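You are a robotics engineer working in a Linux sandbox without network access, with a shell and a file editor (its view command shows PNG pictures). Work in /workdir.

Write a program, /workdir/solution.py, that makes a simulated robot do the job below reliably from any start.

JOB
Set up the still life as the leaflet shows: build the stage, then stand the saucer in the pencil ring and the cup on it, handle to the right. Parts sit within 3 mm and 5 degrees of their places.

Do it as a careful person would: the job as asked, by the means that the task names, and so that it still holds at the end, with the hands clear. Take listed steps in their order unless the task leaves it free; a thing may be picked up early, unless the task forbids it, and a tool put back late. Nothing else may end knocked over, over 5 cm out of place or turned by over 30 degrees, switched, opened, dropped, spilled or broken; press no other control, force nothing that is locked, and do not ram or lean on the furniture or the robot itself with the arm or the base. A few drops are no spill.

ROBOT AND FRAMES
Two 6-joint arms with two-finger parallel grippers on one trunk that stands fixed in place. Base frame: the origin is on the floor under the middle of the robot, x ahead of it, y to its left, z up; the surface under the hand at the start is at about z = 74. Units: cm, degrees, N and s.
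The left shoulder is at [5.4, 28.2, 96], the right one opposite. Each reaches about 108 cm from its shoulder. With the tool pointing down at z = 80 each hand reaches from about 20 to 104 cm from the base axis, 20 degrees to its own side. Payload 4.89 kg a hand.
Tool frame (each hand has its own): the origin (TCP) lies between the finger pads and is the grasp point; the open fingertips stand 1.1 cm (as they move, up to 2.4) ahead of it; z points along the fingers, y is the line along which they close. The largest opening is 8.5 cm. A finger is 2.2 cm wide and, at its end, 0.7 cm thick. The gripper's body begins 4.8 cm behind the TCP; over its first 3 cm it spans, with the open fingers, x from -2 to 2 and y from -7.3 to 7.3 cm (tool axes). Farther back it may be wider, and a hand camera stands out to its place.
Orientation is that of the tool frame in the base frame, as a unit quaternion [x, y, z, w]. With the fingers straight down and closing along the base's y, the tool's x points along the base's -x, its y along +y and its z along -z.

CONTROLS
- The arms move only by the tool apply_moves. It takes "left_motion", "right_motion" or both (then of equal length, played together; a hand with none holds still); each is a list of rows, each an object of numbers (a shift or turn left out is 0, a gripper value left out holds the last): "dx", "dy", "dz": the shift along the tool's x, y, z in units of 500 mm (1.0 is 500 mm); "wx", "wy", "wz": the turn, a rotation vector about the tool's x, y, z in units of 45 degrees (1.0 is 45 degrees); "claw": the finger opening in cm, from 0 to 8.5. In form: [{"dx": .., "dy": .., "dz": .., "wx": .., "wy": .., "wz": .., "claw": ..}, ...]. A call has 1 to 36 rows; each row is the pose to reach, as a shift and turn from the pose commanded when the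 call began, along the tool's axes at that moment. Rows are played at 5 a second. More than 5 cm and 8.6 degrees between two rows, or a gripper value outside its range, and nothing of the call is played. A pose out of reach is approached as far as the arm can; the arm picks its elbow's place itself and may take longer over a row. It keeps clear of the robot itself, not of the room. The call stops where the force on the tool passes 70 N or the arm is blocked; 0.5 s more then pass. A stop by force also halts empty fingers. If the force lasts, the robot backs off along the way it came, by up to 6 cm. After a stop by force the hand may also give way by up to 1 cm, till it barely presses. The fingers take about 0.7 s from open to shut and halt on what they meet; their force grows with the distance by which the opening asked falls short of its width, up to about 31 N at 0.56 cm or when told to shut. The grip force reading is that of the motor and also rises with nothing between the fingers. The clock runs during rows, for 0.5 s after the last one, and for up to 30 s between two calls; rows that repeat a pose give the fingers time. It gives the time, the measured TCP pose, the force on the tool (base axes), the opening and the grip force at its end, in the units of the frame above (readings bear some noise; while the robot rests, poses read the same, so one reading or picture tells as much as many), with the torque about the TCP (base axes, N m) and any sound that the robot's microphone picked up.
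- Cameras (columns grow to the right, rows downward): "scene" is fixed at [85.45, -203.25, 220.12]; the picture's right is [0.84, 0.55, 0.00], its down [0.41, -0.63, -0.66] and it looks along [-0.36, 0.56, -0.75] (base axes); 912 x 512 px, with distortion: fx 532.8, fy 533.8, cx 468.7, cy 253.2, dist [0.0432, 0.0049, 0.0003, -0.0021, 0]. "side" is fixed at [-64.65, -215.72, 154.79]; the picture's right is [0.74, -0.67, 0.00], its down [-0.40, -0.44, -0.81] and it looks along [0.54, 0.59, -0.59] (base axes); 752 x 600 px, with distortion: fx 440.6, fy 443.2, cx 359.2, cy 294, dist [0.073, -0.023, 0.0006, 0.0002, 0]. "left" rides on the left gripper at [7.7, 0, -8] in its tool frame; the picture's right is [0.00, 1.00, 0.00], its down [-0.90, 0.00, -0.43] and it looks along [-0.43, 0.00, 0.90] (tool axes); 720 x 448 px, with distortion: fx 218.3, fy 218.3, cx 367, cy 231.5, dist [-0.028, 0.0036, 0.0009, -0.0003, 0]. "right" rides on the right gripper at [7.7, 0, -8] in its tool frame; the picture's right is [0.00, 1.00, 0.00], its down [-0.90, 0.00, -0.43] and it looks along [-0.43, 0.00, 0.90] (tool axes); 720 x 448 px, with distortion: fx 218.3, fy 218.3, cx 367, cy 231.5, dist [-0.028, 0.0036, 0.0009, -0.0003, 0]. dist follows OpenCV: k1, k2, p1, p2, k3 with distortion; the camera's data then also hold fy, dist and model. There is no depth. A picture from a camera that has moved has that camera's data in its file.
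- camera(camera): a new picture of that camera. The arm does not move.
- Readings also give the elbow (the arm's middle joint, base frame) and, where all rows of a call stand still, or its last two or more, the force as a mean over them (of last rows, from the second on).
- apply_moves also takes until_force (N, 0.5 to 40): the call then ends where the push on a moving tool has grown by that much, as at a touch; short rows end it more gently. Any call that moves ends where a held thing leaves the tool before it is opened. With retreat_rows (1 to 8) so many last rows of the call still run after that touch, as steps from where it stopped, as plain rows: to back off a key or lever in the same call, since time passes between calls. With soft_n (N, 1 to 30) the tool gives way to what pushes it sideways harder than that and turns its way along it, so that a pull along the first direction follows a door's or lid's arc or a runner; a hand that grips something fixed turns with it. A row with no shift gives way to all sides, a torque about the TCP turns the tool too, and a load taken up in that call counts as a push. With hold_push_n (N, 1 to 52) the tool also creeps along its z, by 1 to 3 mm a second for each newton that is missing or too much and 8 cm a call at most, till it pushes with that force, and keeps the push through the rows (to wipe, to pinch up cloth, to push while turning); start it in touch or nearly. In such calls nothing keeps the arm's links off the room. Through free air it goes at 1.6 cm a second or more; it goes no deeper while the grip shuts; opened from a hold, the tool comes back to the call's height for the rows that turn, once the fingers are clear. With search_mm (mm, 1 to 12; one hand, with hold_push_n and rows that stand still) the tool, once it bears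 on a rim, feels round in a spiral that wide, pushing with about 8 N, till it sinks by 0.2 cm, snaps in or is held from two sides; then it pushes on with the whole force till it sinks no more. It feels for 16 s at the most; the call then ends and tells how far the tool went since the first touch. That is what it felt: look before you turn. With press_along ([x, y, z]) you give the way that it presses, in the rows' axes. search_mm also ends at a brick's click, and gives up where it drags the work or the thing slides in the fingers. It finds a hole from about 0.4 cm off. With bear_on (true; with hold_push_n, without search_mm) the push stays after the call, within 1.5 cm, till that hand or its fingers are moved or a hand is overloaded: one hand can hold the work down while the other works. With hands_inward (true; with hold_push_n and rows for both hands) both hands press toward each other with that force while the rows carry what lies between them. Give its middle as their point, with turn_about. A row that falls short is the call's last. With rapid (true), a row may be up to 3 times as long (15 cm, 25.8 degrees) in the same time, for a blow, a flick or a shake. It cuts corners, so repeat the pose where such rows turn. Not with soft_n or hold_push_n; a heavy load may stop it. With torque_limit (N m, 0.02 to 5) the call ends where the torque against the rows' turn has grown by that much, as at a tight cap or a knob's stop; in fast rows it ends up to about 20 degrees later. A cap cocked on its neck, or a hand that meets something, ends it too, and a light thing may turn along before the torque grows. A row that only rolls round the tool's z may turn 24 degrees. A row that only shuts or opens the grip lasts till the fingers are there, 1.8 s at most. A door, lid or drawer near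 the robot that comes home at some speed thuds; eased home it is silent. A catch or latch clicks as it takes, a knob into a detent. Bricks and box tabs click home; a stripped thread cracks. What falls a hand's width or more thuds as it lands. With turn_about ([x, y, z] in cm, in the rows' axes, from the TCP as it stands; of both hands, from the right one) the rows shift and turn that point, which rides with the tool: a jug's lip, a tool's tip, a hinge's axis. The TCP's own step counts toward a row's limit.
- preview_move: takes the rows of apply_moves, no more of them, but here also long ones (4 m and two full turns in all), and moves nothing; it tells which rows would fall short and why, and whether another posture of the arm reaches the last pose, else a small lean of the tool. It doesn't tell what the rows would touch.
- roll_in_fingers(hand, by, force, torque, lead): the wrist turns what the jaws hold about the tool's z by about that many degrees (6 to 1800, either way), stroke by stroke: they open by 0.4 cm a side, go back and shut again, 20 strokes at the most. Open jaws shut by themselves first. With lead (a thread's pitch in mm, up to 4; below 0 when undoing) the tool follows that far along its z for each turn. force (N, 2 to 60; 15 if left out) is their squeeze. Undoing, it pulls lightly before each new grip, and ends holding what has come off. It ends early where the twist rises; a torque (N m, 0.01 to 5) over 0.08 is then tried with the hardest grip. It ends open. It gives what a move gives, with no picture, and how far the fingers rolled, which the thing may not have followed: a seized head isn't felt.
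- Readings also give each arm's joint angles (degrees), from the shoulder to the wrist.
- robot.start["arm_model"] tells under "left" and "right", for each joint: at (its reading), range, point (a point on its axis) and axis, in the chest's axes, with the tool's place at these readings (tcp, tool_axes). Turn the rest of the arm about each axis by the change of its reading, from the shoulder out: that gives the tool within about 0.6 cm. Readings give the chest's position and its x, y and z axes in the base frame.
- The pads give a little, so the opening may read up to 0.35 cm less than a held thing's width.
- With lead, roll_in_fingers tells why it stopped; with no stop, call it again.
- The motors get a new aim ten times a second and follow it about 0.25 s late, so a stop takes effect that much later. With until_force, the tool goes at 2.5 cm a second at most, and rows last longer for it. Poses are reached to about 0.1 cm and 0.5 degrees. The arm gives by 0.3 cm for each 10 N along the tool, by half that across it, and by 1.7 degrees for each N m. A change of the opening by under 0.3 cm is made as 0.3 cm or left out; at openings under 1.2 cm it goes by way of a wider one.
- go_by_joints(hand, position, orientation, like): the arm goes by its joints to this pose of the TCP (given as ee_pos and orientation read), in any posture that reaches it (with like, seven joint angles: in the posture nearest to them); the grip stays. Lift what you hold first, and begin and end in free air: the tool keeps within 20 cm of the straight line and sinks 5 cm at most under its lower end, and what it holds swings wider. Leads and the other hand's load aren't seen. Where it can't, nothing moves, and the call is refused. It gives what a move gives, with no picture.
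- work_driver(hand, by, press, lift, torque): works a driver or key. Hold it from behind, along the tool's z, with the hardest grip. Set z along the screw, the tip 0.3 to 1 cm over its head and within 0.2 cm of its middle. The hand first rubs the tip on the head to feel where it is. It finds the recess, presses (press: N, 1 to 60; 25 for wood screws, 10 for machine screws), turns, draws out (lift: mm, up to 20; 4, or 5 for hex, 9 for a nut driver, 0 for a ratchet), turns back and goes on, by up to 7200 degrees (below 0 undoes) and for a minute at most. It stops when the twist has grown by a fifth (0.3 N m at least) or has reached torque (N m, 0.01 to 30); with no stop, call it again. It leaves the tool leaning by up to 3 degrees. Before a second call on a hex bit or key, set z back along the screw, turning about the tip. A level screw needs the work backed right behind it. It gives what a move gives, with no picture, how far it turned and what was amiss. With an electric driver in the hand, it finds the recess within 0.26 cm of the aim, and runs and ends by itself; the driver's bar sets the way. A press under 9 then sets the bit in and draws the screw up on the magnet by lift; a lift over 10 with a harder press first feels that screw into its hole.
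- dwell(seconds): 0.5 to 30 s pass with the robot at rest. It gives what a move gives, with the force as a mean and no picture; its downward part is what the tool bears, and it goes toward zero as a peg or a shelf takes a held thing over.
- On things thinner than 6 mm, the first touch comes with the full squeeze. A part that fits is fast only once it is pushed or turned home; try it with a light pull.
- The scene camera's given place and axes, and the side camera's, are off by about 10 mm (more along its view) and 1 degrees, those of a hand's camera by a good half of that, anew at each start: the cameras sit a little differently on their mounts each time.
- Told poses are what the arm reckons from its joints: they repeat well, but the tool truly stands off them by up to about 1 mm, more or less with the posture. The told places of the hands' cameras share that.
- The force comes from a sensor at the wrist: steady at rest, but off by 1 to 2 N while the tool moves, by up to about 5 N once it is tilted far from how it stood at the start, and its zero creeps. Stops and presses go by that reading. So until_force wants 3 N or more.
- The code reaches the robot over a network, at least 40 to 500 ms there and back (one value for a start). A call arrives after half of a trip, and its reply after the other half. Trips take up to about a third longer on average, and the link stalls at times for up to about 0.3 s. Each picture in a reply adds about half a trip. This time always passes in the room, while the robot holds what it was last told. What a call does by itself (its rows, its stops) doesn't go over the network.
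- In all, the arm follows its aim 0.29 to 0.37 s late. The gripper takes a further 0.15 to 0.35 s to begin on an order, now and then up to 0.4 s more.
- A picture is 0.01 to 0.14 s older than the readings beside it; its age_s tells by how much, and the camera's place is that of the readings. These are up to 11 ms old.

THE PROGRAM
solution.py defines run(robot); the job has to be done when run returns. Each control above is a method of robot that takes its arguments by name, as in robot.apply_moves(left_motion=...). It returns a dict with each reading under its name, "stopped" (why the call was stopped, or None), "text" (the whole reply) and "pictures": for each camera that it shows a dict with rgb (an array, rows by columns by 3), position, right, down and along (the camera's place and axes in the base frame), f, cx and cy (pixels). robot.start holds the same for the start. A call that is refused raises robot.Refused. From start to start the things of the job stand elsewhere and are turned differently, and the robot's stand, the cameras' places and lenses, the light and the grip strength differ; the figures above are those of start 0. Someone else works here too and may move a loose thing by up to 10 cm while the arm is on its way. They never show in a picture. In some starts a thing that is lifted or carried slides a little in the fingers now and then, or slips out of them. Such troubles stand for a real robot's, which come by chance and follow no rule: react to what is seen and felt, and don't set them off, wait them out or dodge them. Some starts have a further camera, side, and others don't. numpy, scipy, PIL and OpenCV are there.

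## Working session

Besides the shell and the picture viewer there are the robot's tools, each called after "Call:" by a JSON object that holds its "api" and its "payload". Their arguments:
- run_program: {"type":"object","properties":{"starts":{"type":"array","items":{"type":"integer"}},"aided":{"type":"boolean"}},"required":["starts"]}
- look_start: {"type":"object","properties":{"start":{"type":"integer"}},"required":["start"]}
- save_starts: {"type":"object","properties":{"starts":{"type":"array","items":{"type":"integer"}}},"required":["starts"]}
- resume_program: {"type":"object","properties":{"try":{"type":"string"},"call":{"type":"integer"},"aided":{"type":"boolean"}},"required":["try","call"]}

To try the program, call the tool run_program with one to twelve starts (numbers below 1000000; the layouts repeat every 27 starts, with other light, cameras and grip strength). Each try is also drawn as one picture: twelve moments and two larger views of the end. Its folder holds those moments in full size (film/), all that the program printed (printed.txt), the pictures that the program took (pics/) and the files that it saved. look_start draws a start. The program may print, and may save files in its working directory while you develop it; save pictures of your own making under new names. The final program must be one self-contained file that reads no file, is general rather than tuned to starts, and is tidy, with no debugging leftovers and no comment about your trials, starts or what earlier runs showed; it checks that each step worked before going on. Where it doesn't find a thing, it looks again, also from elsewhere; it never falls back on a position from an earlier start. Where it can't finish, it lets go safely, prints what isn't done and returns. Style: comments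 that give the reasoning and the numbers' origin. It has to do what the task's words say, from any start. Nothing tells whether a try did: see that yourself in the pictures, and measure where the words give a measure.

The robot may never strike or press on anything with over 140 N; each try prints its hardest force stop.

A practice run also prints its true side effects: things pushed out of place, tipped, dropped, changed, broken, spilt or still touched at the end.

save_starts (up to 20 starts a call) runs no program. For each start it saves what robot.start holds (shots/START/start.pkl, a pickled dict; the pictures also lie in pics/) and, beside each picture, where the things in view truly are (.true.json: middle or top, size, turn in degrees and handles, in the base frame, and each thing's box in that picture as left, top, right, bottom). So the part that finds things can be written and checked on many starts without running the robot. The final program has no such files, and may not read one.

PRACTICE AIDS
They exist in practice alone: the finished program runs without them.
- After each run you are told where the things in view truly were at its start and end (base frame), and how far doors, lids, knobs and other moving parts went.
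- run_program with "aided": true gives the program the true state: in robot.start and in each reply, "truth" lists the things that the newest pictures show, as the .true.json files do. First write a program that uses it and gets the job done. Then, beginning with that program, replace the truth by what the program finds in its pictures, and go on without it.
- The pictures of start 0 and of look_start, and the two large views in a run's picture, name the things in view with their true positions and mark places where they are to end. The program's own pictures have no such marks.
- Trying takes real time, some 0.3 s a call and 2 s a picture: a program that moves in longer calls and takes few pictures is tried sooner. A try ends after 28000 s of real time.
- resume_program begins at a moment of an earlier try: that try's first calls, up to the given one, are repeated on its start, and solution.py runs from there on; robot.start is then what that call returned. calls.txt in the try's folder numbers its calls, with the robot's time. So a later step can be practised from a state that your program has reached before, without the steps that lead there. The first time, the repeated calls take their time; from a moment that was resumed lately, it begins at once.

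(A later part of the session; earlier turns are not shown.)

```bash
cd /workdir && cat src/f_job.py
```

```text
# -------------------------------------------------------------------------------- the job

STAGGER = 1.0   # a part with two ends to enter leads by this much with the first


class Builder(Surveyor):
    """Takes the parts to their places."""

    def close_on(self, arm, part, tool):
        """Go the last, straight stretch onto a part, and shut the fingers."""
        shape, back = part.shape, shift(-part.shape.approach * Z)
        self.move(arm, tool @ back, 1.0)
        if not self.move(arm, tool, 0.5, until_force=8) or effort(arm.pose, tool) < 0.6:
            self.grip(arm, 0)
            if shape.fills(arm.gap):
                return
            self.grip(arm, shape.opening)
        self.move(arm, arm.pose @ back, 1.0)
        raise Trouble(f"the fingers missed the {part.name}")

    def grasp(self, arm, part, tool, hold):
        """Take hold of a part, after a last look that it is still there."""
        before = part.pose
        self.park(self.other(arm))
        self.grip(arm, part.shape.opening)
        self.travel(arm, tool @ shift(-part.shape.approach * Z))
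        if not part.is_tall:
            self.glance(arm, part)
        self.close_on(arm, part, part.pose @ inverse(before) @ tool)
        arm.load, arm.hold = part, hold

    def pick(self, part, arm, tool, hold):
        """Take a part and lift it straight up, out of its rack or its seat."""
        seated = effort(part.pose, np.array(self.scene.goals(part))).min() < 3
        self.grasp(arm, part, tool, hold)
        rise = max(RISE, seated * (part.shape.depth + HOVER))
        if self.move(arm, shift(rise * Z) @ arm.pose, 0.5, until_force=30):
            self.release(arm)
            raise Trouble(f"the {part.name} does not come free")

    def release(self, arm):
        shape, arm.load = arm.load.shape, None
        self.grip(arm, shape.opening)
        self.move(arm, arm.pose @ shift(-shape.approach * Z), 1.0)

    def pass_on(self, giver):
        """Pass the load to the other hand, which takes it in a better way."""
        taker, part = self.other(giver), giver.load
        self.park(taker)
        self.grip(taker, part.shape.opening)
        for tool, taken in meetings(self.scene, giver, taker):
            if self.go(self.room(giver), tool):
                break
        else:
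            raise Trouble(f"the {part.name} cannot be passed to the other hand")
        views = self.look(taker, spread(part.hull, 16), 2, (16, 26), (0, 70), [part])
        self.measure_hold(giver, views + [self.view(giver)])
        tool, room = part.pose @ taken, Room(self.scene, taker, [part], giver)
        if min(room.gaps(tool[None], taker.gap))[0] < -1:
            raise Trouble(f"the {part.name} has shifted in the fingers")
        self.travel(taker, tool @ shift(-part.shape.approach * Z))
        self.close_on(taker, part, tool)
        taker.load, taker.hold = part, inverse(taken)
        self.release(giver)
        self.park(giver)

    def tip_up(self, panel, plan):
        """Raise one edge of a lying panel against the other hand, and take it by that edge."""
        (stopper, _), (raiser, _) = plan
        self.park(raiser)
        for (arm, tool), gap in zip(plan, (0, TIPPING_GAP)):
            self.grip(arm, gap)
            self.travel(arm, shift(RISE * Z) @ tool)
        if has_gone(panel, [self.view(arm) for arm in self.arms], self.scene):
            raise Trouble(f"the {panel.name} has been moved")
        # The stop goes down to the ground, the pad only as far as its twin stays off the panel.
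        for (arm, tool), depth in zip(plan, (3.0, 0.7)):
            if not self.move(arm, shift(0.3 * Z) @ tool, 0.4, until_force=4):
                self.move(arm, shift(-depth * Z) @ tool, 0.1, until_force=3)
        pivot = apply(stopper.pose, fingertip(0) * Z)
        inward = raiser.pose[:3, 1] * np.sign(raiser.pose[:3, 1] @ (pivot - place(raiser.pose)))
        stroke = shift(2.5 * unit(inward * [1, 1, 0]))
        if self.move(raiser, stroke @ raiser.pose, 0.1, until_force=6):
            tip = apply(raiser.pose, fingertip(TIPPING_GAP) * Z) - TIPPING_GAP / 2 * inward
            path = tipping_path(raiser.pose, tip, pivot)
            if not self.play(raiser, path, until_force=30):
                self.grip(raiser, 0)
        self.move(stopper, shift(RISE * Z) @ stopper.pose, 0.5)
        if panel.shape.fills(raiser.gap):
            # It now lies in the plane between the pads, with its edge 2 cm up from their tips.
            normal = panel.pose[:3, 1] * np.sign(panel.pose[2, 1])
            raised = turn(swing(normal, raiser.pose[:3, 1] * np.sign(raiser.pose[2, 1])), pivot)
            hold = inverse(raiser.pose) @ raised @ panel.pose
            hull = apply(hold, panel.shape.hull)
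            raiser.load = panel
            raiser.hold = shift([0, -hull[:, 1].mean(), fingertip(0) - 2 - hull[:, 2].min()]) @ hold
        self.move(raiser, shift(RISE * Z) @ raiser.pose, 0.5)
        self.park(stopper)
        if not raiser.load:
            raise Trouble(f"the {panel.name} did not come up")

    def align(self, arm, pose, point, tolerance):
        """Bring the load to a pose, and one point of it finely so.

        The arm moves in steps of a mm and half a degree. Slight turns about the point make
        these steps fall otherwise, until the readings have the point where it belongs.
        """
        aim = apply(pose, point)
        if self.move(arm, pose @ inverse(arm.hold), 0.5, until_force=12):
            raise Trouble(f"the {arm.load.name} touches something too early")
        for attempt in range(9):
            error = apply(arm.load.pose, point) - aim
            if (np.abs(error @ pose[:3, :2]) < tolerance).all():
                break
            stir = turn(RANDOM.uniform(-0.4, 0.4, 3) * (attempt in (2, 5)), aim)
            self.move(arm, shift(-0.8 * error) @ stir @ arm.pose, 0.8)

    def measure_hold(self, arm, views):
        part = arm.load
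        if seek_load(arm, views, self.scene) < 0.3:
            part.pose = arm.pose @ arm.hold
            raise Trouble(f"the {part.name} does not sit in the fingers as it did")
        arm.hold = inverse(arm.pose) @ part.pose

    def measure_load(self, arm, views):
        """Measure the load and the stage in the same views, and so against each other."""
        scene, part = self.scene, arm.load
        self.find_stage(views)
        self.measure_hold(arm, views)
        # A post has play in its socket, so each may lean and be turned a little.
        posts = [Body([post], 0.04, 0.02, 0.3, 1.5, centre=post.at) for post in scene.mounted[:3]]
        fit([Body([part], 0.2, 0.2, 2, 2), Body([scene.floor], 0.2, 0, 0, 0.5), *posts], views, scene, snap=False)
        arm.hold = inverse(arm.pose) @ part.pose

    def measure_give(self, arm):
        """Measure how far the load has slid and turned between the pads since it was measured."""
        scene, part, views = self.scene, arm.load, [self.view(each) for each in self.arms]
        if seek_load(arm, views, scene) > FOUND:
            body = Body([part], 0.1, 0.1, 1, 1, centre=place(arm.pose))
            fit([body, Body(scene.stage(), 0, 0, 0, 0)], views, scene, snap=False)
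            give = inverse(arm.pose) @ part.pose @ inverse(arm.hold)
            give = shift(place(give) * [1, 0, 1]) @ turn(turn_between(np.eye(4), give) * Y)
            arm.hold = give @ arm.hold
        part.pose = arm.pose @ arm.hold

    def bring(self, arm, tool):
        """Carry the load to a tool pose, and come down on it with care, in case it has slid."""
        over = [shift(height * Z) @ tool for height in (SAG, SAG / 2, 0)]
        self.travel(arm, next((pose for pose in over if arm.reaches(pose)[0]), tool))
        if self.move(arm, tool, 0.5, until_force=5):
            self.move(arm, shift(1.5 * Z) @ arm.pose, 0.5)

    def hover(self, arm, seat):
        """Hold the load over its seat, where the other hand's camera helps to measure it."""
        scene, part = self.scene, arm.load
        up = shift((part.shape.depth + HOVER) * Z)
        for _ in range(3):
            goal = scene.floor.pose @ seat
            tool = goal @ inverse(arm.hold)
            self.bring(arm, up @ tool)
            points = [apply(shift(z * Z) @ goal, mouth) for _, mouth in part.shape.entries for z in (0.3, 1.5, HOVER)]
            points = np.array(points) if points else spread(part.hull, 12)
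            views = self.look(self.other(arm), points, 2, (15, 28), (20, 60), through=[part],
                              keep_clear=[tool, tool @ shift(-part.shape.approach * Z)])
            self.measure_load(arm, views + [self.view(arm)])
            if pose_error(part.pose, up @ scene.floor.pose @ seat, part.shape)[0] < 1.5:
                return
            self.park(self.other(arm))
        raise Trouble(f"the {part.name} does not come to rest over its place")

    def mouths(self, part, goal):
        """Where a part's ends have to enter; a mouth on a post leans along with that post."""
        scene = self.scene
        mouths = apply(goal, [mouth for _, mouth in part.shape.entries])
        for mouth in () if part in scene.posts else mouths:
            post = min(scene.posts, key=lambda post: length(post.at - mouth))
            upright = min(scene.goals(post), key=lambda pose: effort(pose, post.pose))
            mouth[:] = apply(post.pose @ inverse(upright), mouth)
        return mouths

    def meets(self, arm, tool, step, free):
        """Move slowly to a pose; whether the load then bears on something that it did not before.

        The readings wander by 2 N and 0.2 N m, while a panel turns in the fingers under 3.4 N and
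        0.3 N m. Their sum tells the two apart.
        """
        stopped = self.move(arm, tool, step, until_force=4)
        force, torque = free
        return bool(stopped) or (arm.force - force)[2] + 10 * length(arm.torque - torque) > 4.8

    def enter(self, arm, goal):
        """Feel the load's ends into their mouths, one after the other, and level it.

        Returns the goal, shifted to where the mouths proved to be.
        """
        shape, mouths = arm.load.shape, self.mouths(arm.load, goal)
        points = [point for point, _ in shape.entries]
        pose, found, free = goal, ORIGIN, None
        if len(points) > 1:
            span = goal[:3, :3] @ (points[1] - points[0])
            pose = turn(swing(span, mouths[1] - mouths[0] + STAGGER * Z)) @ goal
        tolerance = np.array([0.06, 0.03 if shape.width < 1 else 0.06])     # 60 % of the play
        for point, mouth in zip(points, mouths):
            for found in found + shape.feel @ goal[:3, :3].T:
                pose = shift(mouth + found + 0.3 * Z - apply(pose, point)) @ pose
                self.align(arm, pose, point, tolerance)
                start, free = arm.pose, free or (arm.force, arm.torque)
                if not self.meets(arm, shift(-(0.3 + shape.tap) * Z) @ start, 0.1, free):
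                    break
                self.move(arm, start, 0.3)
                self.measure_give(arm)
            else:
                raise Trouble(f"the {arm.load.name} does not go in")
        goal = shift(found) @ goal @ shift(shape.bias)
        tool = shift((shape.depth - 0.9) * Z) @ goal @ inverse(arm.hold)
        if self.move(arm, tool, 0.2, until_force=15) or (arm.force - free[0])[2] > 4:
            raise Trouble(f"the {arm.load.name} binds")
        return goal

    def lower(self, arm, goal):
        """Lower the load until it is home."""
        part = arm.load
        if part.shape.entries:
            goal = self.enter(arm, goal)
        else:
            self.align(arm, shift(0.7 * Z) @ goal, ORIGIN, 0.04)
        # Fast to just over home, then slowly, since a stop takes effect 0.3 s late.
        for left, step, force in ((0.7, 0.5, 12), (-0.35, 0.1, 8 if part.shape.entries else 3)):
            down = part.at[2] - goal[2, 3] - left
            if down > 0.1 and self.move(arm, shift(-down * Z) @ arm.pose, step, until_force=force):
                break
        # What stops only a little early has mostly slid down in the fingers; the check will tell.
        if part.at[2] - goal[2, 3] > 1.5:
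            raise Trouble(f"the {part.name} does not go home")

    def set_in(self, arm, goal):
        """Take the load to a goal on the stage; after trouble there, lift it out again."""
        floor, part = self.scene.floor, arm.load
        seat = min(self.scene.seats(part), key=lambda seat: length(place(floor.pose @ seat - goal)))
        # Of the part's like sides, that which is to go down counts as its foot from here on.
        arm.hold = arm.hold @ inverse(goal) @ floor.pose @ seat
        part.pose = arm.pose @ arm.hold
        self.hover(arm, seat)
        height = arm.pose[2, 3]
        try:
            self.lower(arm, floor.pose @ seat)
        except Trouble:
            self.move(arm, shift((height - arm.pose[2, 3]) * Z) @ arm.pose, 0.5)
            raise

    def deliver(self, arm):
        """Put the load in its place, by way of the other hand if it is not held right for that."""
        part = arm.load
        for _ in range(7):
            arm = arm if arm.load else self.other(arm)
            goals = np.array(self.scene.goals(part))
            cost = setting_strain(Room(self.scene, arm), part.shape, goals @ inverse(arm.hold))
            try:
                if np.isfinite(cost).any():
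                    self.set_in(arm, goals[np.argmin(cost + effort(part.pose, goals) / 12)])
                    break
                self.pass_on(arm)
            except Trouble as trouble:
                if not any(each.load for each in self.arms):
                    raise
                print("once more:", trouble)
        else:
            raise Trouble(f"the {part.name} could not be set in")
        self.release(arm)
        self.check(arm, part)

    def misplaced(self, parts, views):
        """Measure parts against the floor, and return those that are not in their places."""
        scene, wrong = self.scene, []
        rest = [thing for thing in scene.stage() if thing not in parts]
        bodies = [Body([part], 0.25, 0.1, 1, 3) for part in parts] + [Body(rest, 0.2, 0, 0, 0.5)]
        for part, quality in zip(parts, fit(bodies, views, scene)):
            goal = min(scene.goals(part), key=lambda goal: effort(goal, part.pose))
            off = part.middle - apply(goal, part.shape.middle)
            turned = tilt_of(part.pose) if part is scene.saucer else length(turn_between(part.pose, goal))
            print(f"the {part.name} is {10 * length(off[:2]):.1f} mm aside, {10 * off[2]:.1f} mm up "
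                  f"and {turned:.1f} degrees from its place")
            # The job allows 3 mm and 5 degrees. Heights are measured less well than the rest.
            if quality < LIKELY or length(off * [1, 1, 0.7]) > 0.25 or turned > 4:
                wrong.append(part)
        return wrong

    def check(self, arm, part):
        """Look at a part that has been set down, and count it as done if it is in its place."""
        scene = self.scene
        doubtful = [scene.saucer, part] if part is scene.cup else [part]
        # A wooden part can only be in or out, which shows from where the hands are.
        if part.shape.entries:
            doubtful = self.misplaced(doubtful, [self.view(each) for each in self.arms])
        views = []
        while doubtful and len(views) < 4:
            more = self.look_at(arm, part, 2, (18, 26), (35, 70), views)
            if not more:
                break
            views += more
            doubtful = self.misplaced(doubtful, views)
        scene.mounted = [each for each in (*scene.mounted, part) if each not in doubtful]
        if scene.saucer in doubtful and scene.cup in scene.mounted:
            scene.mounted.remove(scene.cup)
        if doubtful:
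            raise Trouble(f"the {doubtful[0].name} is not in its place")

    def set_aside(self, arm, spots):
        """Lay the load down on the first of the spots that suits the way in which it is held."""
        part = arm.load
        tools = np.reshape(spots, (-1, 4, 4)) @ inverse(arm.hold)
        cost = setting_strain(Room(self.scene, arm), part.shape, shift(0.3 * Z) @ tools) + 0.3 * np.arange(len(tools))
        if not np.isfinite(cost).any():
            raise Trouble(f"there is no spot on which to lay the {part.name}")
        tool = tools[cost.argmin()]
        self.park(self.other(arm))
        self.travel(arm, shift(HOVER * Z) @ tool)
        self.move(arm, shift(-0.4 * Z) @ tool, 0.2, until_force=3)
        self.release(arm)

    def nudge(self, part):
        """Push a part that the fingers cannot get round to where they can."""
        plan = plan_push(self.scene, self.arms, part)
        if not plan:
            raise Trouble(f"the {part.name} lies where the fingers cannot take it")
        arm, start, stroke = plan
        self.park(self.other(arm))
        self.grip(arm, 0)
        self.travel(arm, shift(RISE * Z) @ start)
        if self.move(arm, start, 0.3, until_force=4):
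            self.move(arm, shift(0.15 * Z) @ arm.pose, 0.3)
        first = place(arm.pose)
        self.move(arm, shift(stroke) @ arm.pose, 0.3, until_force=6)
        part.pose = shift(place(arm.pose) - first - RUN_UP * unit(stroke)) @ part.pose
        self.move(arm, shift(-unit(stroke)) @ arm.pose, 0.2, until_force=6)
        self.move(arm, shift(RISE * Z) @ arm.pose, 1.0)

    def restage(self, part, spots):
        """Lay a part on one of some spots; False if it cannot be taken to any."""
        plan = plan_move(self.scene, self.arms, part, spots)
        if plan:
            self.pick(part, *plan)
            self.set_aside(plan[0], spots)
        return bool(plan)

    def take(self, part):
        """Get a part into a hand and return that arm, or else move it to where that will do."""
        scene, arms = self.scene, self.arms
        plan = plan_move(scene, arms, part, scene.goals(part))
        if not plan and part.shape.entries:
            plan = plan_relay(scene, arms, part)
        if plan:
            self.pick(part, *plan)
            return plan[0]
        plan = part in (scene.back_panel, scene.side_panel) and plan_tipping(scene, arms, part)
        if plan:
            self.tip_up(part, plan)
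            return plan[1][0]
        spots = free_spots(scene, part)
        if not (self.restage(part, handy(scene, arms, part, spots[:20])) or self.restage(part, spots)):
            self.nudge(part)
        return None

    def mount(self, part):
        """Take a part to its place, or else a step nearer to that."""
        scene, cup = self.scene, self.scene.cup
        self.inspect(part)
        if part is scene.saucer and cup.pose is not None and length(cup.middle - part.middle) < 5:
            self.inspect(cup)
            self.restage(cup, free_spots(scene, cup))
            return
        arm = self.take(part)
        if arm:
            self.deliver(arm)

    def turn_floor(self):
        """Slide and turn the floor by its first post until it faces the robot."""
        scene, floor, post = self.scene, self.scene.floor, self.scene.mounted[0]
        end = None
        for _ in range(4):
            path = floor_path(scene, self.arms[1])
            if path is None or effort(floor.pose, path[-1] if end is None else end) < 2:
                return
            end, strokes = path[-1], []
            for arm in self.arms:
                room = Room(scene, arm, without=[post])
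                for tool, hold, cost in zip(*ways_to_pick(scene, arm, post)):
                    if tool[2, 2] < -0.8:
                        tools = path @ inverse(floor.pose) @ tool
                        count = 3 * np.argmin(np.r_[np.isfinite(room.strain(tools[::3], post.shape.opening, back=post.shape.approach)), False]) - 2
                        count = len(tools) if count > len(tools) - 3 else count
                        strokes.append((count - 3 * cost + 30 * (count == len(tools)), arm, tools[:count], inverse(hold)))
            if not strokes:
                return
            _, arm, tools, hold = max(strokes, key=lambda stroke: stroke[0])
            self.grasp(arm, post, tools[0], hold)
            start = arm.pose
            stopped = self.play(arm, tools @ inverse(tools[0]) @ start)
            # The tenon has 3 degrees of play. A turn each way leaves the floor in its middle.
            last = arm.pose
            for angle in () if stopped else (3.5, -3.5, 0):
                self.move(arm, turn(angle * Z, post.at) @ last, 0.6)
            floor.pose = level(apply(arm.pose @ inverse(start), floor.at) * [1, 1, 0] + floor.at * Z,
                               yaw_of(arm.pose @ inverse(start) @ floor.pose))
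            self.release(arm)
            views = self.look_at(arm, floor, 2, (24, 34), (45, 80))
            fit([Body([floor], 0.6, 0, 0, 3), Body([post], 0.3, 0.1, 1, 2)], views, scene)

    def let_go(self):
        """Lay down what the hands hold, and take them clear."""
        for arm in self.arms:
            try:
                if arm.load:
                    self.set_aside(arm, self.scene.free_racks(arm.load) + free_spots(self.scene, arm.load))
            except Trouble:
                if arm.load:
                    self.move(arm, shift((BENCH_Z - arm.load.hull[:, 2].min()) * Z) @ arm.pose, 0.3, until_force=4)
                    self.release(arm)
        for arm in self.arms:
            self.park(arm)

    def attempt(self, step, done, tries):
        """Repeat a step until it is done, with empty hands and a new look after any trouble."""
        troubled = False
        for _ in range(tries):
            try:
                if troubled:
                    self.let_go()
                    self.review()
                troubled = False
                step()
                if done():
                    return True
            except Trouble as trouble:
                print("trouble:", trouble)
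                troubled = True
        return False

    def build(self):
        """Go through the leaflet's steps; one that has come undone is done again first."""
        scene = self.scene
        self.survey()
        for count in range(1, len(scene.parts) + 1):
            if not self.attempt(lambda: self.mount(scene.loose()[0]), lambda: len(scene.mounted) == count, 8):
                return
            if count == 1:
                self.attempt(self.turn_floor, lambda: True, 3)


def run(robot):
    builder = Builder(robot)
    try:
        builder.build()
        builder.let_go()
    except Trouble as trouble:
        print("giving up:", trouble)
    missing = [part.name for part in builder.scene.loose()]
    print("not in place: " + ", ".join(missing) if missing else "the still life is set up")
```

```bash
cd /workdir && cat build.sh dev/tp.py dev/tail.py dev/drop.py dev/pr.sh dev/lg.sh; cat dev/vis.py dev/show.py dev/resume.py; ls runs/020_start1 runs/020_start1/film; head -c 600 /tmp/drop.py
```

```text
#!/bin/sh
cd /workdir
if [ "$1" = dev ]; then cat src/?_*.py dev/tp.py dev/tail.py $2 > solution.py; else cat src/?_*.py > solution.py; fi
python3 -m py_compile solution.py && wc -l solution.py
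# truth -> model poses (dev only); needs the src names in scope
def truth_poses(T):
    out={}; posts=[]
    for t in T:
        n=t['name']; c=np.array(t.get('centre',[0,0,0]),float); y=t.get('yaw',0)
        if n=='stage floor': out['floor']=level(c+Z,y)
        elif n=='grooved post': posts.append(level(c-7.6*Z,y))
        elif 'orange' in n: out['orange']=level(c-7.4*Z,y)
        elif 'black' in n: out['black']=level(c-7.4*Z,y)
        elif 'long' in n: out['long']=level(c-.7*Z,y)
        elif 'short' in n: out['short']=level(c-.7*Z,y-90)
        elif 'saucer' in n: out['saucer']=level(c-1.05*Z,y)
        elif 'cup' in n: out['cup']=level(c-2.6*Z,y)@shift(-1.2*X)
        elif 'board' in n: out['board']=level(c-.5*Z,y)
    for i,p in enumerate(posts): out['post%d'%i]=p
    return out
def truth_tilts(T):
    k={'stage floor':'floor','orange back panel':'orange','black side panel':'black','long cap rail':'long','short cap rail':'short','small saucer':'saucer','small coffee cup':'cup'}
    return {k[t['name']]:t['tilt'] for t in T if t['name'] in k}

# ---- dev only
import pickle as _pk, time as _tm, traceback as _tb, builtins as _bi
np.set_printoptions(precision=2,suppress=True,linewidth=200)
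_L=dict(views=[],fits=[]); _S=dict(truth={},tilts={},calls=0,clock=0,b=None); _F=open('dev.txt','w'); _OUT=[]
def _log(*a): _bi.print('[%d %.0f]'%(_S['calls'],_S['clock']),*a,file=_F,flush=True)
def print(*a):
    _log('PRINT',*a); t=' '.join(map(str,a))
    if 'from its place' not in t: _OUT.append('[%d] '%_S['calls']+t)
def _names(sc): return dict(board=sc.board,bench=sc.bench,floor=sc.floor,post0=sc.posts[0],post1=sc.posts[1],post2=sc.posts[2],orange=sc.back_panel,black=sc.side_panel,long=sc.long_rail,short=sc.short_rail,saucer=sc.saucer,cup=sc.cup)
def _state():
    b=_S['b']; N=_names(b.scene)
    return dict(poses={k:None if t.pose is None else t.pose.copy() for k,t in N.items()},mounted=[k for m in b.scene.mounted for k,t in N.items() if t is m],bench=b.scene.bench.shape.boxes,
      arms={a.name:dict(pose=a.pose,gap=a.gap,mount=a.mount,grey=a.grey,hold=a.hold,load=[k for k,t in N.items() if t is a.load]) for a in b.arms},call=_S['calls'],truth=_S.get('raw'))
def _err(t):
    if t.pose is None or not _S.get('raw'): return ''
    k=[k for k,x in _names(_S['b'].scene).items() if x is t][0]; P=truth_poses(_S['raw'])
    c=[p for n,p in P.items() if n[:4]==k[:4]]
    if not c: return k+' ?'
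    g=pose_error(t.pose,min(c,key=lambda p:length(place(p)-t.at)),t.shape)[1]
    return '%s err %s %s'%(k,t.middle-apply(g,t.shape.middle),turn_between(g,t.pose).round(1))
class _Robot:
    def __init__(s,r): s.r=r; s.start=r.start; s.Refused=r.Refused
    def __getattr__(s,n):
        def f(**k):
            _S['calls']+=1; r=getattr(s.r,n)(**k); _S['clock']=r.get('clock',_S['clock'])
            if n=='camera': _S['raw']=r.get('truth')
            if n=='apply_moves':
                h='left' if 'left_motion' in k else 'right'; rows=k[h+'_motion']; o={a:b for a,b in k.items() if 'motion' not in a}
                snd=[l for l in r['text'].splitlines() if 'sound' in l.lower() or 'microph' in l.lower()]
                if o or r['stopped'] or 'claw' in rows[0] or snd: _log('  ',h[0],len(rows),o or rows[0].get('claw',''),np.array(r[h+'_ee_pos']),'F',np.array(r[h+'_wrist_force']),'T',np.array(r[h+'_ft_torque']),'gap',r[h+'_finger_gap'],(r['stopped'] or '')[:60],*snd)
            return r
        return f
def _wrap(cls,name,before=None,after=None):
    f=getattr(cls,name)
    def g(self,*a,**k):
        if before: before(self,*a,**k)
        r=f(self,*a,**k)
        if after: after(self,r,*a,**k)
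        return r
    setattr(cls,name,g)
def _v(self,v,arm): v.call=_S['calls']; _L['views'].append(dict(_state(),hand=arm.name))
_wrap(Hands,'view',after=_v)
_fit=fit
def fit(bodies,views,scene,**k):
    if _S.get('seek'): return _fit(bodies,views,scene,**k)
    st=_state(); r=_fit(bodies,views,scene,**k); N=_names(scene)
    _L['fits'].append(dict(before=st,after=_state(),views=[v.call for v in views],bodies=[([k for t in b.things for k in N if N[k] is t],b.doubt) for b in bodies]))
    _log('fit#%d'%(len(_L['fits'])-1),[v.call for v in views],np.array(r),*[_err(b.things[0]) or b.things[0].name for b in bodies[:2]]); return r
_seek=seek
def seek(thing,views,scene,*a,**k):
    st=_state(); _S['seek']=1; r=_seek(thing,views,scene,*a,**k); _S['seek']=0; N=_names(scene)
    _L['fits'].append(dict(before=st,after=_state(),views=[v.call for v in views],bodies=[([k for k in N if N[k] is thing],None)]))
    _log('seek#%d'%(len(_L['fits'])-1),thing.name,[v.call for v in views],round(r,2),_err(thing)); return r
_wrap(Builder,'__init__',after=lambda s,r,*a:_S.update(b=s))
_wrap(Builder,'mount',before=lambda s,p,*a:_log('=== mount',p.name))
_wrap(Builder,'turn_floor',before=lambda s,*a:_log('=== turn floor'))
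_wrap(Builder,'restage',before=lambda s,p,*a:print('restage',p.name))
_wrap(Builder,'pass_on',before=lambda s,a:print('pass on from',a.name))
_wrap(Builder,'tip_up',before=lambda s,p,pl:print('tip up by',pl[1][0].name))
_wrap(Builder,'measure_hold',before=lambda s,a,v:_S.update(h=a.hold),after=lambda s,r,a,v:_log('hold change',apply(a.hold@inverse(_S['h']),Z)-Z,turn_between(_S['h'],a.hold).round()))
_sl=seek_load
def seek_load(arm,views,scene):
    st=_state(); _S['seek']=1; r=_sl(arm,views,scene); _S['seek']=0; N=_names(scene)
    _L['fits'].append(dict(before=st,after=_state(),views=[v.call for v in views],bodies=[([k for k in N if N[k] is arm.load],0)]))
    _log('load#%d'%(len(_L['fits'])-1),[v.call for v in views],round(r,2),_err(arm.load)); return r
_wrap(Builder,'nudge',before=lambda s,p,*a:print('nudge',p.name))
_wrap(Builder,'grasp',before=lambda s,arm,p,tool,hold:_log('grasp',arm.name,place(tool),'z',tool[:3,2],'x',tool[:3,0],'skew %.0f'%length(turn_between(tool@hold,p.pose))))
_wrap(Builder,'align',after=lambda s,r,arm,pose,pt,*a:_log('  aligned',(apply(arm.load.pose,pt)-apply(pose,pt))@pose[:3,:3],'at',apply(pose,pt)))
_run=run
def run(robot):
    t0=_tm.process_time()
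    _L['start']={k:v for k,v in robot.start.items() if k!='pictures'}; _L['start']['pictures']={n:{k:v for k,v in p.items() if k!='rgb'} for n,p in robot.start['pictures'].items()}
    try: _run(_Robot(robot))
    except Exception: _log(_tb.format_exc()); print(' | '.join(l.strip() for l in _tb.format_exc().splitlines()[-7:] if not set(l)<=set(' ~^'))[-300:])
    _pk.dump(_L,open('log.pkl','wb'))
    _bi.print('\n'.join(_OUT[:7]+_OUT[7:][-2:])); _bi.print('calls',_S['calls'],'pics',len(_L['views']),'cpu %.0f'%(_tm.process_time()-t0))

_DR=dict(todo=DROPS,on=False,rng=None)
_br=Builder.bring
def _bring(s,arm,tool):
    k=arm.load.name.split()[0]; _DR['on']=k in _DR['todo']
    try: _br(s,arm,tool)
    finally: _DR['on']=False
Builder.bring=_bring
_pl=Hands.play
def _play(s,arm,poses,**o):
    if _DR['on'] and arm.load and len(poses)>6 and not o:
        if _DR['rng'] is None: _DR['rng']=np.random.default_rng(int(abs(arm.mount[0,3])*1e6))
        low=carried(poses,apply(arm.hold,arm.load.shape.hull))[...,2].min(1)-75.2
        n=_DR['rng'].choice(np.flatnonzero((low<max(13,low.min()+1)))); _DR['on']=False
        _pl(s,arm,poses[:n+1]); _DR['todo'].remove(arm.load.name.split()[0]); print('DROP',arm.load.name.split()[0],'%.0f'%low[n])
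        s.call(arm,[{'claw':arm.load.shape.width+1.5}]*5)
    return _pl(s,arm,poses,**o)
Hands.play=_play
#!/bin/sh
for d in /workdir/runs/$1*; do echo "$(basename $d): $(grep PRINT $d/dev.txt | sed 's/^\[\([0-9]*\) [0-9]*\] PRINT/\1/; s/ is [0-9.]* mm aside.*/ ok?/; s/trouble: the//; s/ back panel//; s/ side panel//; s/ cap rail//; s/has slipped.*/slip/; s/lies where.*/stuck/' | grep -v "post ok\|restage\|not in place" | awk '{k=$0; sub(/^[0-9]* /,"",k); if(c[k]++<3) printf "%s; ",$0}' | tr -s ' ')"; done
#!/bin/sh
# lg.sh run from to
awk -v a=$2 -v b=$3 '{n=substr($1,2)+0; if(n>=a&&n<=b) print}' /workdir/runs/$1*/dev.txt | sed "s/{'until_force': \([0-9.]*\)}/uf\1/; s/^\[\([0-9]*\) [0-9]*\]/\1/" | tr -s ' ' | cut -c1-${4:-150}
import pickle,time,sys,glob
for f in sorted(glob.glob('/workdir/src/[abcd]_*.py')): exec(compile(open(f).read(),f,'exec'))
exec(open('/workdir/dev/tp.py').read())
np.set_printoptions(precision=2,suppress=True,linewidth=170)
def mkthings():
    c=Scene()
    return c,dict(board=c.board,floor=c.floor,post0=c.posts[0],post1=c.posts[1],post2=c.posts[2],orange=c.back_panel,black=c.side_panel,long=c.long_rail,short=c.short_rail,saucer=c.saucer,cup=c.cup)
def load(s):
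    d=pickle.load(open(f'/workdir/runs/009_start{s}/log.pkl','rb'))
    for p in d['start']['pictures'].values(): p['rgb']=np.zeros((448,720,3))
    P={};tl={}
    for T in [d['start']['truth']]+[e['truth'] for e in d['log']]:
        q=truth_poses(T); tl.update(truth_tilts(T))
        if 'post2' not in q: q={k:v for k,v in q.items() if not k.startswith('post')}
        P.update(q)
    arms={n:Arm(n,d['start']) for n in('left','right')}; V=[]
    for e in d['log']:
        for n in arms: arms[n].pose,arms[n].gap=e['arms'][n]
        p=e['pic']; p['rgb']=cv2.imdecode(p['png'],1)
        v=View(arms[e['hand']],arms['left' if e['hand']=='right' else 'right'],p); v.tag=e['tag']; V.append(v)
    return arms,V,P,tl
def overlay(view,things,scene,scale=2,crop=True,size=None):
    im=cv2.resize(view.rgb[:,:,::-1].astype(np.uint8),None,fx=scale,fy=scale,interpolation=cv2.INTER_CUBIC); allp=[]
    for e in edges_of([t for t in things if t.pose is not None],[view],scene,2):
        off,m=e.nearest(1.); px=(view.pixels(e.point)+.5)*scale-.5; allp.append(px)
        for p,o,mm,k in zip(px,off,m,e.kind):
            g=mm*np.exp(-.5*o*o)/(.4 if k==CREASE else 1)
            cv2.circle(im,(int(p[0]*16),int(p[1]*16)),18,(0,255,0) if g>.5 else (0,255,255) if g>.2 else (255,0,255),-1,cv2.LINE_AA,4)
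    if crop and allp:
        p=np.vstack(allp); c=(p.min(0)+p.max(0))/2; h=np.ptp(p,axis=0).max()/2+10*scale
        im=cv2.getRectSubPix(im,(int(2*h),int(2*h)),(float(int(c[0]))+(.5 if int(2*h)%2==0 else 0),float(int(c[1]))+(.5 if int(2*h)%2==0 else 0)))
    if size: im=cv2.resize(im,(size,size),interpolation=cv2.INTER_AREA)
    return im
def sheet(ims,out,cols):
    ims=list(ims)+[ims[0]*0]*(-len(ims)%cols)
    cv2.imwrite(out,np.vstack([np.hstack(ims[i:i+cols]) for i in range(0,len(ims),cols)]))
def err(t,P):
    if t.pose is None: return None
    g=pose_error(t.pose,P,t.shape)[1]
    return np.r_[t.middle-apply(g,t.shape.middle),turn_between(g,t.pose)]
import json,os
class Run:
    def __init__(s,name):
        s.dir=glob.glob(f'/workdir/runs/{name}')[0] if glob.glob(f'/workdir/runs/{name}') else glob.glob(f'/workdir/runs/{name}*')[0]; s.L=pickle.load(open(s.dir+'/log.pkl','rb'))
        for p in s.L['start']['pictures'].values(): p['rgb']=np.zeros((448,720,3))
        s.arms={n:Arm(n,s.L['start']) for n in('left','right')}; s.sc,s.T=mkthings(); s.T['bench']=s.sc.bench
        s.V={v['call']:v for v in s.L['views']}
        fs=sorted((f[:-4] for f in glob.glob(s.dir+'/pics/*.png') if not os.path.basename(f).startswith('000')),key=lambda f:int(os.path.basename(f).split('_')[0])); s.files={v['call']:f for v,f in zip(s.L['views'],fs[-len(s.L['views']):])}
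    def set(s,st):
        for k,p in st['poses'].items(): s.T[k].pose=p
        s.sc.backdrop.pose=s.sc.board.pose; s.sc.mounted=[s.T[k] for k in st['mounted']]
        if st['bench']:
            h=st['bench'][0][1]; s.sc.bench.shape=Shape('bench'); s.sc.bench.shape.block([-h[0],-h[1],-4],[h[0],h[1],0],edges=False)
        for n,a in st['arms'].items():
            A=s.arms[n]; A.pose,A.gap,A.mount,A.grey,A.hold=a['pose'],a['gap'],a['mount'],a['grey'],a['hold']; A.load=s.T[a['load'][0]] if a['load'] else None
    def view(s,c):
        st=s.V[c]; s.set(st); h=st['hand']; f=s.files[c]; assert f.endswith(h)
        p=json.load(open(f+'.json')); p['rgb']=cv2.imread(f+'.png')[:,:,::-1]
        v=View(s.arms[h],s.arms['left' if h=='right' else 'right'],p); v.call=c; return v
    def fit(s,i,when='after'):
        F=s.L['fits'][i]; V=[s.view(c) for c in F['views']]; s.set(F[when]); return V,[s.T[k] for b in F['bodies'] for k in b[0]],F
# show.py run size full|crop fit...
exec(open('/workdir/dev/vis.py').read())
R=Run(sys.argv[1]); size=int(sys.argv[2]); crop=sys.argv[3]=='crop'; ims=[]
for i in sys.argv[4:]:
    if i[0]=='v': V=[R.view(int(i[1:]))]; th=[]
    else: V,th,F=R.fit(int(i))
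    for v in V:
        im=overlay(v,th,R.sc,3,crop,size if crop else None)
        if not crop or im.shape[:2]!=(size,size): im=cv2.resize(im,(size,size if crop else size*448//720),interpolation=cv2.INTER_AREA)
        cv2.putText(im,f'{i}:{v.call}',(3,14),0,.5,(255,255,0)); ims.append(im)
sheet(ims,'/tmp/v/a.png',min(len(ims),1440//size))
# resume.py NPARTS RUN:CALL ... -> /tmp/res.py (state restored is the one whose arm poses match)
import pickle,sys,base64,glob,zlib
S=[]
for a in sys.argv[2:]:
    r,c=a.split(':'); L=pickle.load(open(f'/workdir/runs/{r}/log.pkl','rb'))
    st=[v for v in L['views'] if v['call']==int(c)][0]; st=dict(st,truth=None); S.append(({k:v for k,v in L['start'].items() if k!='truth'},st))
open('/tmp/res.py','w').write('''
import base64 as _b64, zlib as _zl
_RS=_pk.loads(_zl.decompress(_b64.b64decode(%r)))
_run2=run
class _R2:
    def __init__(s,r,start): s.r=r; s.start=start; s.Refused=r.Refused
    def __getattr__(s,n): return getattr(s.r,n)
def run(robot):
    start,st=min(_RS,key=lambda x:sum(length(place(x[1]['arms'][n]['pose'])-robot.start[n+'_ee_pos']) for n in('left','right'))+length(np.subtract(x[0]['chest position'],robot.start['chest position'])))
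    for p in start['pictures'].values(): p['rgb']=np.zeros((448,720,3))
    def build(b):
        N=_names(b.scene); sc=b.scene
        for k,p in st['poses'].items(): N[k].pose=p
        sc.backdrop.pose=sc.board.pose; sc.mounted=[N[k] for k in st['mounted']]
        h=st['bench'][0][1]; sc.bench.shape.block([-h[0],-h[1],-4],[h[0],h[1],0],edges=False)
        for A in b.arms:
            a=st['arms'][A.name]; A.mount,A.grey=a['mount'],a['grey']; A.read(robot.start)
        for n in range(len(sc.mounted)+1,min(9,len(sc.mounted)+%d)+1):
            if not b.attempt(lambda:b.mount(sc.loose()[0]),lambda:len(sc.mounted)==n,_S.get('tries',4)): return
    Builder.build=build; _run2(_R2(robot,start))
'''%(base64.b64encode(zlib.compress(pickle.dumps(S))),int(sys.argv[1])))
runs/020_start1:
calls.txt
dev.txt
film
film.png
log.pkl
pics
printed.txt
solution.py

runs/020_start1/film:
00_0s.png
01_42s.png
02_87s.png
03_132s.png
04_195s.png
05_288s.png
06_402s.png
07_561s.png
08_781s.png
09_919s.png
10_1078s.png
11_1226s.png
DROPS=['orange','black','long','short']

_DR=dict(todo=DROPS,on=False,rng=None)
_br=Builder.bring
def _bring(s,arm,tool):
    k=arm.load.name.split()[0]; _DR['on']=k in _DR['todo']
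    try: _br(s,arm,tool)
    finally: _DR['on']=False
Builder.bring=_bring
_pl=Hands.play
def _play(s,arm,poses,**o):
    if _DR['on'] and arm.load and len(poses)>6 and not o:
        if _DR['rng'] is None: _DR['rng']=np.random.default_rng(int(abs(arm.mount[0,3])*1e6))
        low=carried(poses,apply(arm.hold,arm.load.shape.hull))[...,2].min(1)-75.2
        n=_DR['rng'].choice(np.flatnonzero((low<max(13,low.min()+1)
```

```bash
cd /workdir && dev/pr.sh 020 | cut -c1-1500
```

```text
020_start1: 152 DROP orange 6; 153 orange slip; 169 tip up by right; 186 orange did not come up; 203 tip up by right; 220 orange did not come up; 236 tip up by left; 252 pass on from left; 301 the orange ok?; 313 DROP black 12; 314 black slip; 334 black is not where it was; 355 black was not found; 376 black is not where it was; 397 black is not where it was; 417 nudge black; 417 black stuck; 434 nudge black; 434 black stuck; 451 nudge black; 451 black stuck; 
020_start2: 157 DROP orange 5; 158 orange slip; 175 tip up by right; 192 orange did not come up; 208 tip up by right; 225 orange did not come up; 242 tip up by right; 260 orange did not come up; 328 pass on from right; 371 the orange ok?; 383 DROP black 8; 384 black slip; 405 black was not found; 423 black is not where it was; 444 black was not found; 466 black was not found; 
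020_start3: 157 DROP orange 11; 158 orange slip; 174 nudge orange; 174 orange stuck; 190 nudge orange; 190 orange stuck; 207 nudge orange; 207 orange stuck; 
020_start4: 152 DROP orange 11; 153 orange slip; 175 orange is not where it was; 196 orange is not where it was; 225 tip up by left; 242 orange did not come up; 259 tip up by left; 276 orange did not come up; 318 the orange ok?; 330 DROP black 10; 331 black slip; 352 black was not found; 380 black is not where it was; 394 black is not where it was; 408 black is not where it was; 
020_start5: 157 DROP orange 10; 158 orange slip; 179 orange was not found; 201 orange was not found; 223 orange was not found; 289 orange is not where it was; 
020_start6: 152 DROP orange 5; 153 orange slip; 169 tip up by right; 186 orange did not come up; 203 tip up by right; 220 orange did not come up; 237 tip up by right; 254 orange did not come up; 304 tip up by left; 320 pass on from left; 353 the orange ok?; 366 DROP black 12; 367 black slip; 388 black was not found; 410 black was not found; 432 black was not found; 
```

```bash
cd /workdir && dev/lg.sh 020_start1 169 186 170; echo; dev/lg.sh 020_start1 236 254 170; echo; dev/lg.sh 020_start2 175 192 170;  echo; dev/lg.sh 020_start6 169 186 170; echo; dev/lg.sh 020_start6 304 321 170
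```

```text
169 seek#49 orange back panel [165, 167, 169] 0.84 orange err [ 0.1 -0.13 -0.03] [-5.8 83.6 -1.9]
169 PRINT tip up by right
171 l 4 0 [ 62. 37.97 111.89] F [ 0.4 -0.1 0.5] T [0.01 0.05 0. ] gap 0.0 
173 r 4 4.5 [ 62.01 -37.96 112.04] F [ 0.7 0. -0.6] T [ 0. 0.09 -0.01] gap 4.48 
177 l 11 uf4 [ 84.66 -15.42 79.12] F [ 0.5 -0.1 0.3] T [ 0.01 0.07 -0.01] gap 0.0 
178 l 36 uf3 [ 84.6 -15.34 77.82] F [1.3 0.7 1.2] T [-0.1 0.19 -0.06] gap 0.0 stopped in row 17 (left hand): the force on the tool changed
179 r 11 uf4 [ 85.86 -33.82 79.96] F [1. 0.2 0.1] T [-0.03 0.11 0.02] gap 4.48 
180 r 13 uf3 [ 85.81 -33.73 79.33] F [0.4 0.6 0.2] T [-0.07 0.01 -0.01] gap 4.48 stopped in row 11 (right hand): the force on the tool change
181 r 28 uf6 [ 85.81 -32.9 79.37] F [ 0.5 -0.7 -1.1] T [-0.05 0.01 -0.04] gap 4.51 stopped in row 14 (right hand): the force on the tool change
182 r 23 uf30 [ 85.68 -29.12 89.49] F [ 0.7 0.5 -0.1] T [-0.08 0.01 0. ] gap 4.48 
183 r 4 0 [ 85.67 -29.13 89.51] F [0.5 0.6 0.2] T [-0.12 -0.01 -0.03] gap 0.0 
186 PRINT trouble: the orange back panel did not come up

236 seek#56 orange back panel [232, 234, 236] 0.76 orange err [ 0.03 -0.01 0. ] [-7.6 83.5 -1.2]
236 seek#57 cup [232, 234, 236] 0.28 cup err [-1.64 -0.71 -0.76] [ 1.1 -7. -137.7]
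236 PRINT tip up by left
237 r 4 0 [ 83.4 -31.43 87.45] F [ 0.6 0.6 -1.5] T [-0.03 -0.09 -0.04] gap 0.0 
239 l 4 4.5 [ 61.96 37.96 112.02] F [ 0.6 -0.4 0.3] T [ 0.05 0.08 -0.01] gap 4.51 
243 r 10 uf4 [ 86.54 -35.38 79.91] F [ 0.5 0.7 -0.8] T [-0.12 0.03 -0.01] gap 0.0 
244 r 36 uf3 [ 86.55 -35.41 79.11] F [1. 0.4 0.1] T [-0.05 0.09 0.02] gap 0.0 stopped in row 11 (right hand): the force on the tool change
245 l 10 uf4 [ 84.78 -17.3 79.57] F [0.6 0.1 0.1] T [-0.03 0.07 -0.01] gap 4.51 
246 l 13 uf3 [ 84.7 -17.4 78.47] F [ 0.4 0.2 -0.1] T [-0.05 0.05 -0.03] gap 4.51 
247 l 28 uf6 [ 84.76 -18.6 78.5 ] F [ 0.4 1.8 -0.2] T [-0.01 0.1 -0.03] gap 4.51 stopped in row 17 (left hand): the force on the tool changed
248 l 23 uf30 [ 84.94 -21.16 88.91] F [ 1.1 0.7 -0.3] T [-0.13 0.14 -0.15] gap 4.51 
249 l 4 0 [ 84.93 -21.12 88.88] F [ 1.3 1.3 -0.2] T [-0.02 0.15 -0.13] gap 0.41 
252 PRINT pass on from left
253 r 4 2.4 [ 62.1 -38.04 111.95] F [ 0.7 0.2 -1. ] T [-0.02 0.08 -0.01] gap 2.4 

175 seek#49 orange back panel [170, 172, 175] 0.78 orange err [0.02 0.05 0.05] [-3. 83.1 -1.5]
175 PRINT tip up by right
177 l 4 0 [ 61.98 37.97 111.9 ] F [0.1 0.3 0. ] T [-0.05 0. 0. ] gap 0.0 
179 r 4 4.5 [ 61.93 -37.87 112.08] F [-0.2 0.4 -0.9] T [-0.06 -0.01 0. ] gap 4.47 
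183 l 10 uf4 [84.34 -6.72 79.11] F [0.5 0. 0.5] T [-0.01 0.07 0.01] gap 0.0 
184 l 36 uf3 [84.35 -6.67 77.67] F [0. 0.4 1.1] T [-0.07 -0.06 0. ] gap 0.0 stopped in row 17 (left hand): the force on the tool changed
185 r 10 uf4 [ 84.61 -24.76 79.89] F [-0.5 0.6 -0.5] T [-0.08 -0.06 -0.01] gap 4.47 
186 r 12 uf3 [ 84.56 -24.85 79.28] F [-0.3 0.9 0. ] T [-0.1 -0.06 -0.03] gap 4.47 stopped in row 10 (right hand): the force on the tool change
187 r 27 uf6 [ 84.57 -24.07 79.28] F [-0.2 -1.4 -1. ] T [-0.05 0.01 -0.01] gap 4.53 stopped in row 12 (right hand): the force on the tool change
188 r 23 uf30 [ 84.48 -20.15 89.41] F [-0.6 1.6 -1. ] T [-0.07 0.02 -0.04] gap 4.47 
189 r 4 0 [ 84.48 -20.15 89.41] F [-0.3 1.7 -1.1] T [-0.08 0.04 -0.02] gap 0.0 
192 PRINT trouble: the orange back panel did not come up

169 seek#49 orange back panel [165, 167, 169] 0.78 orange err [-0.02 0.07 -0.12] [-8.3 79.6 -0.3]
169 PRINT tip up by right
171 l 4 0 [ 61.95 37.96 112.01] F [0. 0. 0.] T [ 0. -0.02 0.01] gap 0.0 
173 r 4 4.5 [ 61.98 -38.07 111.96] F [ 0.6 -1.1 -0.6] T [ 0.18 0.08 -0.03] gap 4.48 
177 l 10 uf4 [ 84.07 -18.15 79.44] F [0.9 0.8 0. ] T [-0.08 0.12 -0.01] gap 0.0 
178 l 36 uf3 [ 84.15 -18.04 77.89] F [1. 0.4 0.8] T [-0.03 0.1 0.01] gap 0.0 stopped in row 20 (left hand): the force on the tool changed
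179 r 10 uf4 [ 86.39 -36.39 79.67] F [0.3 0.2 1.3] T [-0.04 0.07 -0.02] gap 4.48 
180 r 13 uf3 [ 86.37 -36.4 79.1 ] F [0.2 1. 1.8] T [-0.12 0.05 -0.03] gap 4.48 stopped in row 10 (right hand): the force on the tool change
181 r 27 uf6 [ 86.26 -35.56 79.1 ] F [ 0.3 -0.9 0.8] T [-0.09 0.02 -0.05] gap 4.52 stopped in row 12 (right hand): the force on the tool change
182 r 23 uf30 [ 85.92 -32. 89.36] F [-0.7 0.4 -0.4] T [ 0.02 -0.05 -0.11] gap 4.48 
183 r 4 0 [ 85.92 -32.01 89.36] F [-0.9 0.3 -0.4] T [ 0.02 -0.06 -0.12] gap 0.0 
186 PRINT trouble: the orange back panel did not come up

304 seek#57 orange back panel [300, 302, 304] 0.78 orange err [ 0.1 0.06 -0.02] [-18. 79. -1.2]
304 PRINT tip up by left
305 r 4 0 [ 77.41 -32.7 85.43] F [-0.8 -0.6 2.9] T [0.21 0.14 0.01] gap 0.0 
307 l 4 4.5 [ 61.94 37.99 111.94] F [ 0.6 0.4 -0.3] T [-0.07 0.07 0.02] gap 4.52 
311 r 10 uf4 [ 88.43 -37.01 79.99] F [-0.3 -0.8 1.2] T [ 0.16 -0.02 0. ] gap 0.0 
312 r 36 uf3 [ 88.43 -36.98 79.1 ] F [ 0.3 -0.7 2.2] T [ 0.15 0.02 -0.02] gap 0.0 stopped in row 12 (right hand): the force on the tool change
313 l 11 uf4 [ 84.26 -19.23 79.71] F [1.2 0.1 0.4] T [0.01 0.16 0.03] gap 4.52 
314 l 12 uf3 [ 84.26 -19.24 78.71] F [1.4 0.8 0.6] T [-0.08 0.18 -0.02] gap 4.52 
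315 l 27 uf6 [ 84.52 -20.73 78.62] F [0.3 2.1 0.4] T [-0.03 0.14 0. ] gap 4.56 stopped in row 20 (left hand): the force on the tool changed
316 l 23 uf30 [ 85.01 -23.35 88.93] F [0.9 0.9 0.6] T [ 0.04 0.11 -0.07] gap 4.52 
317 l 4 0 [ 85. -23.34 88.94] F [0.9 1.1 1. ] T [ 0.05 0.1 -0.06] gap 0.4 
320 PRINT pass on from left
321 r 4 2.4 [ 61.94 -38.02 111.97] F [ 0.6 -1.3 0.5] T [ 0.22 0.07 -0.04] gap 2.39 
```

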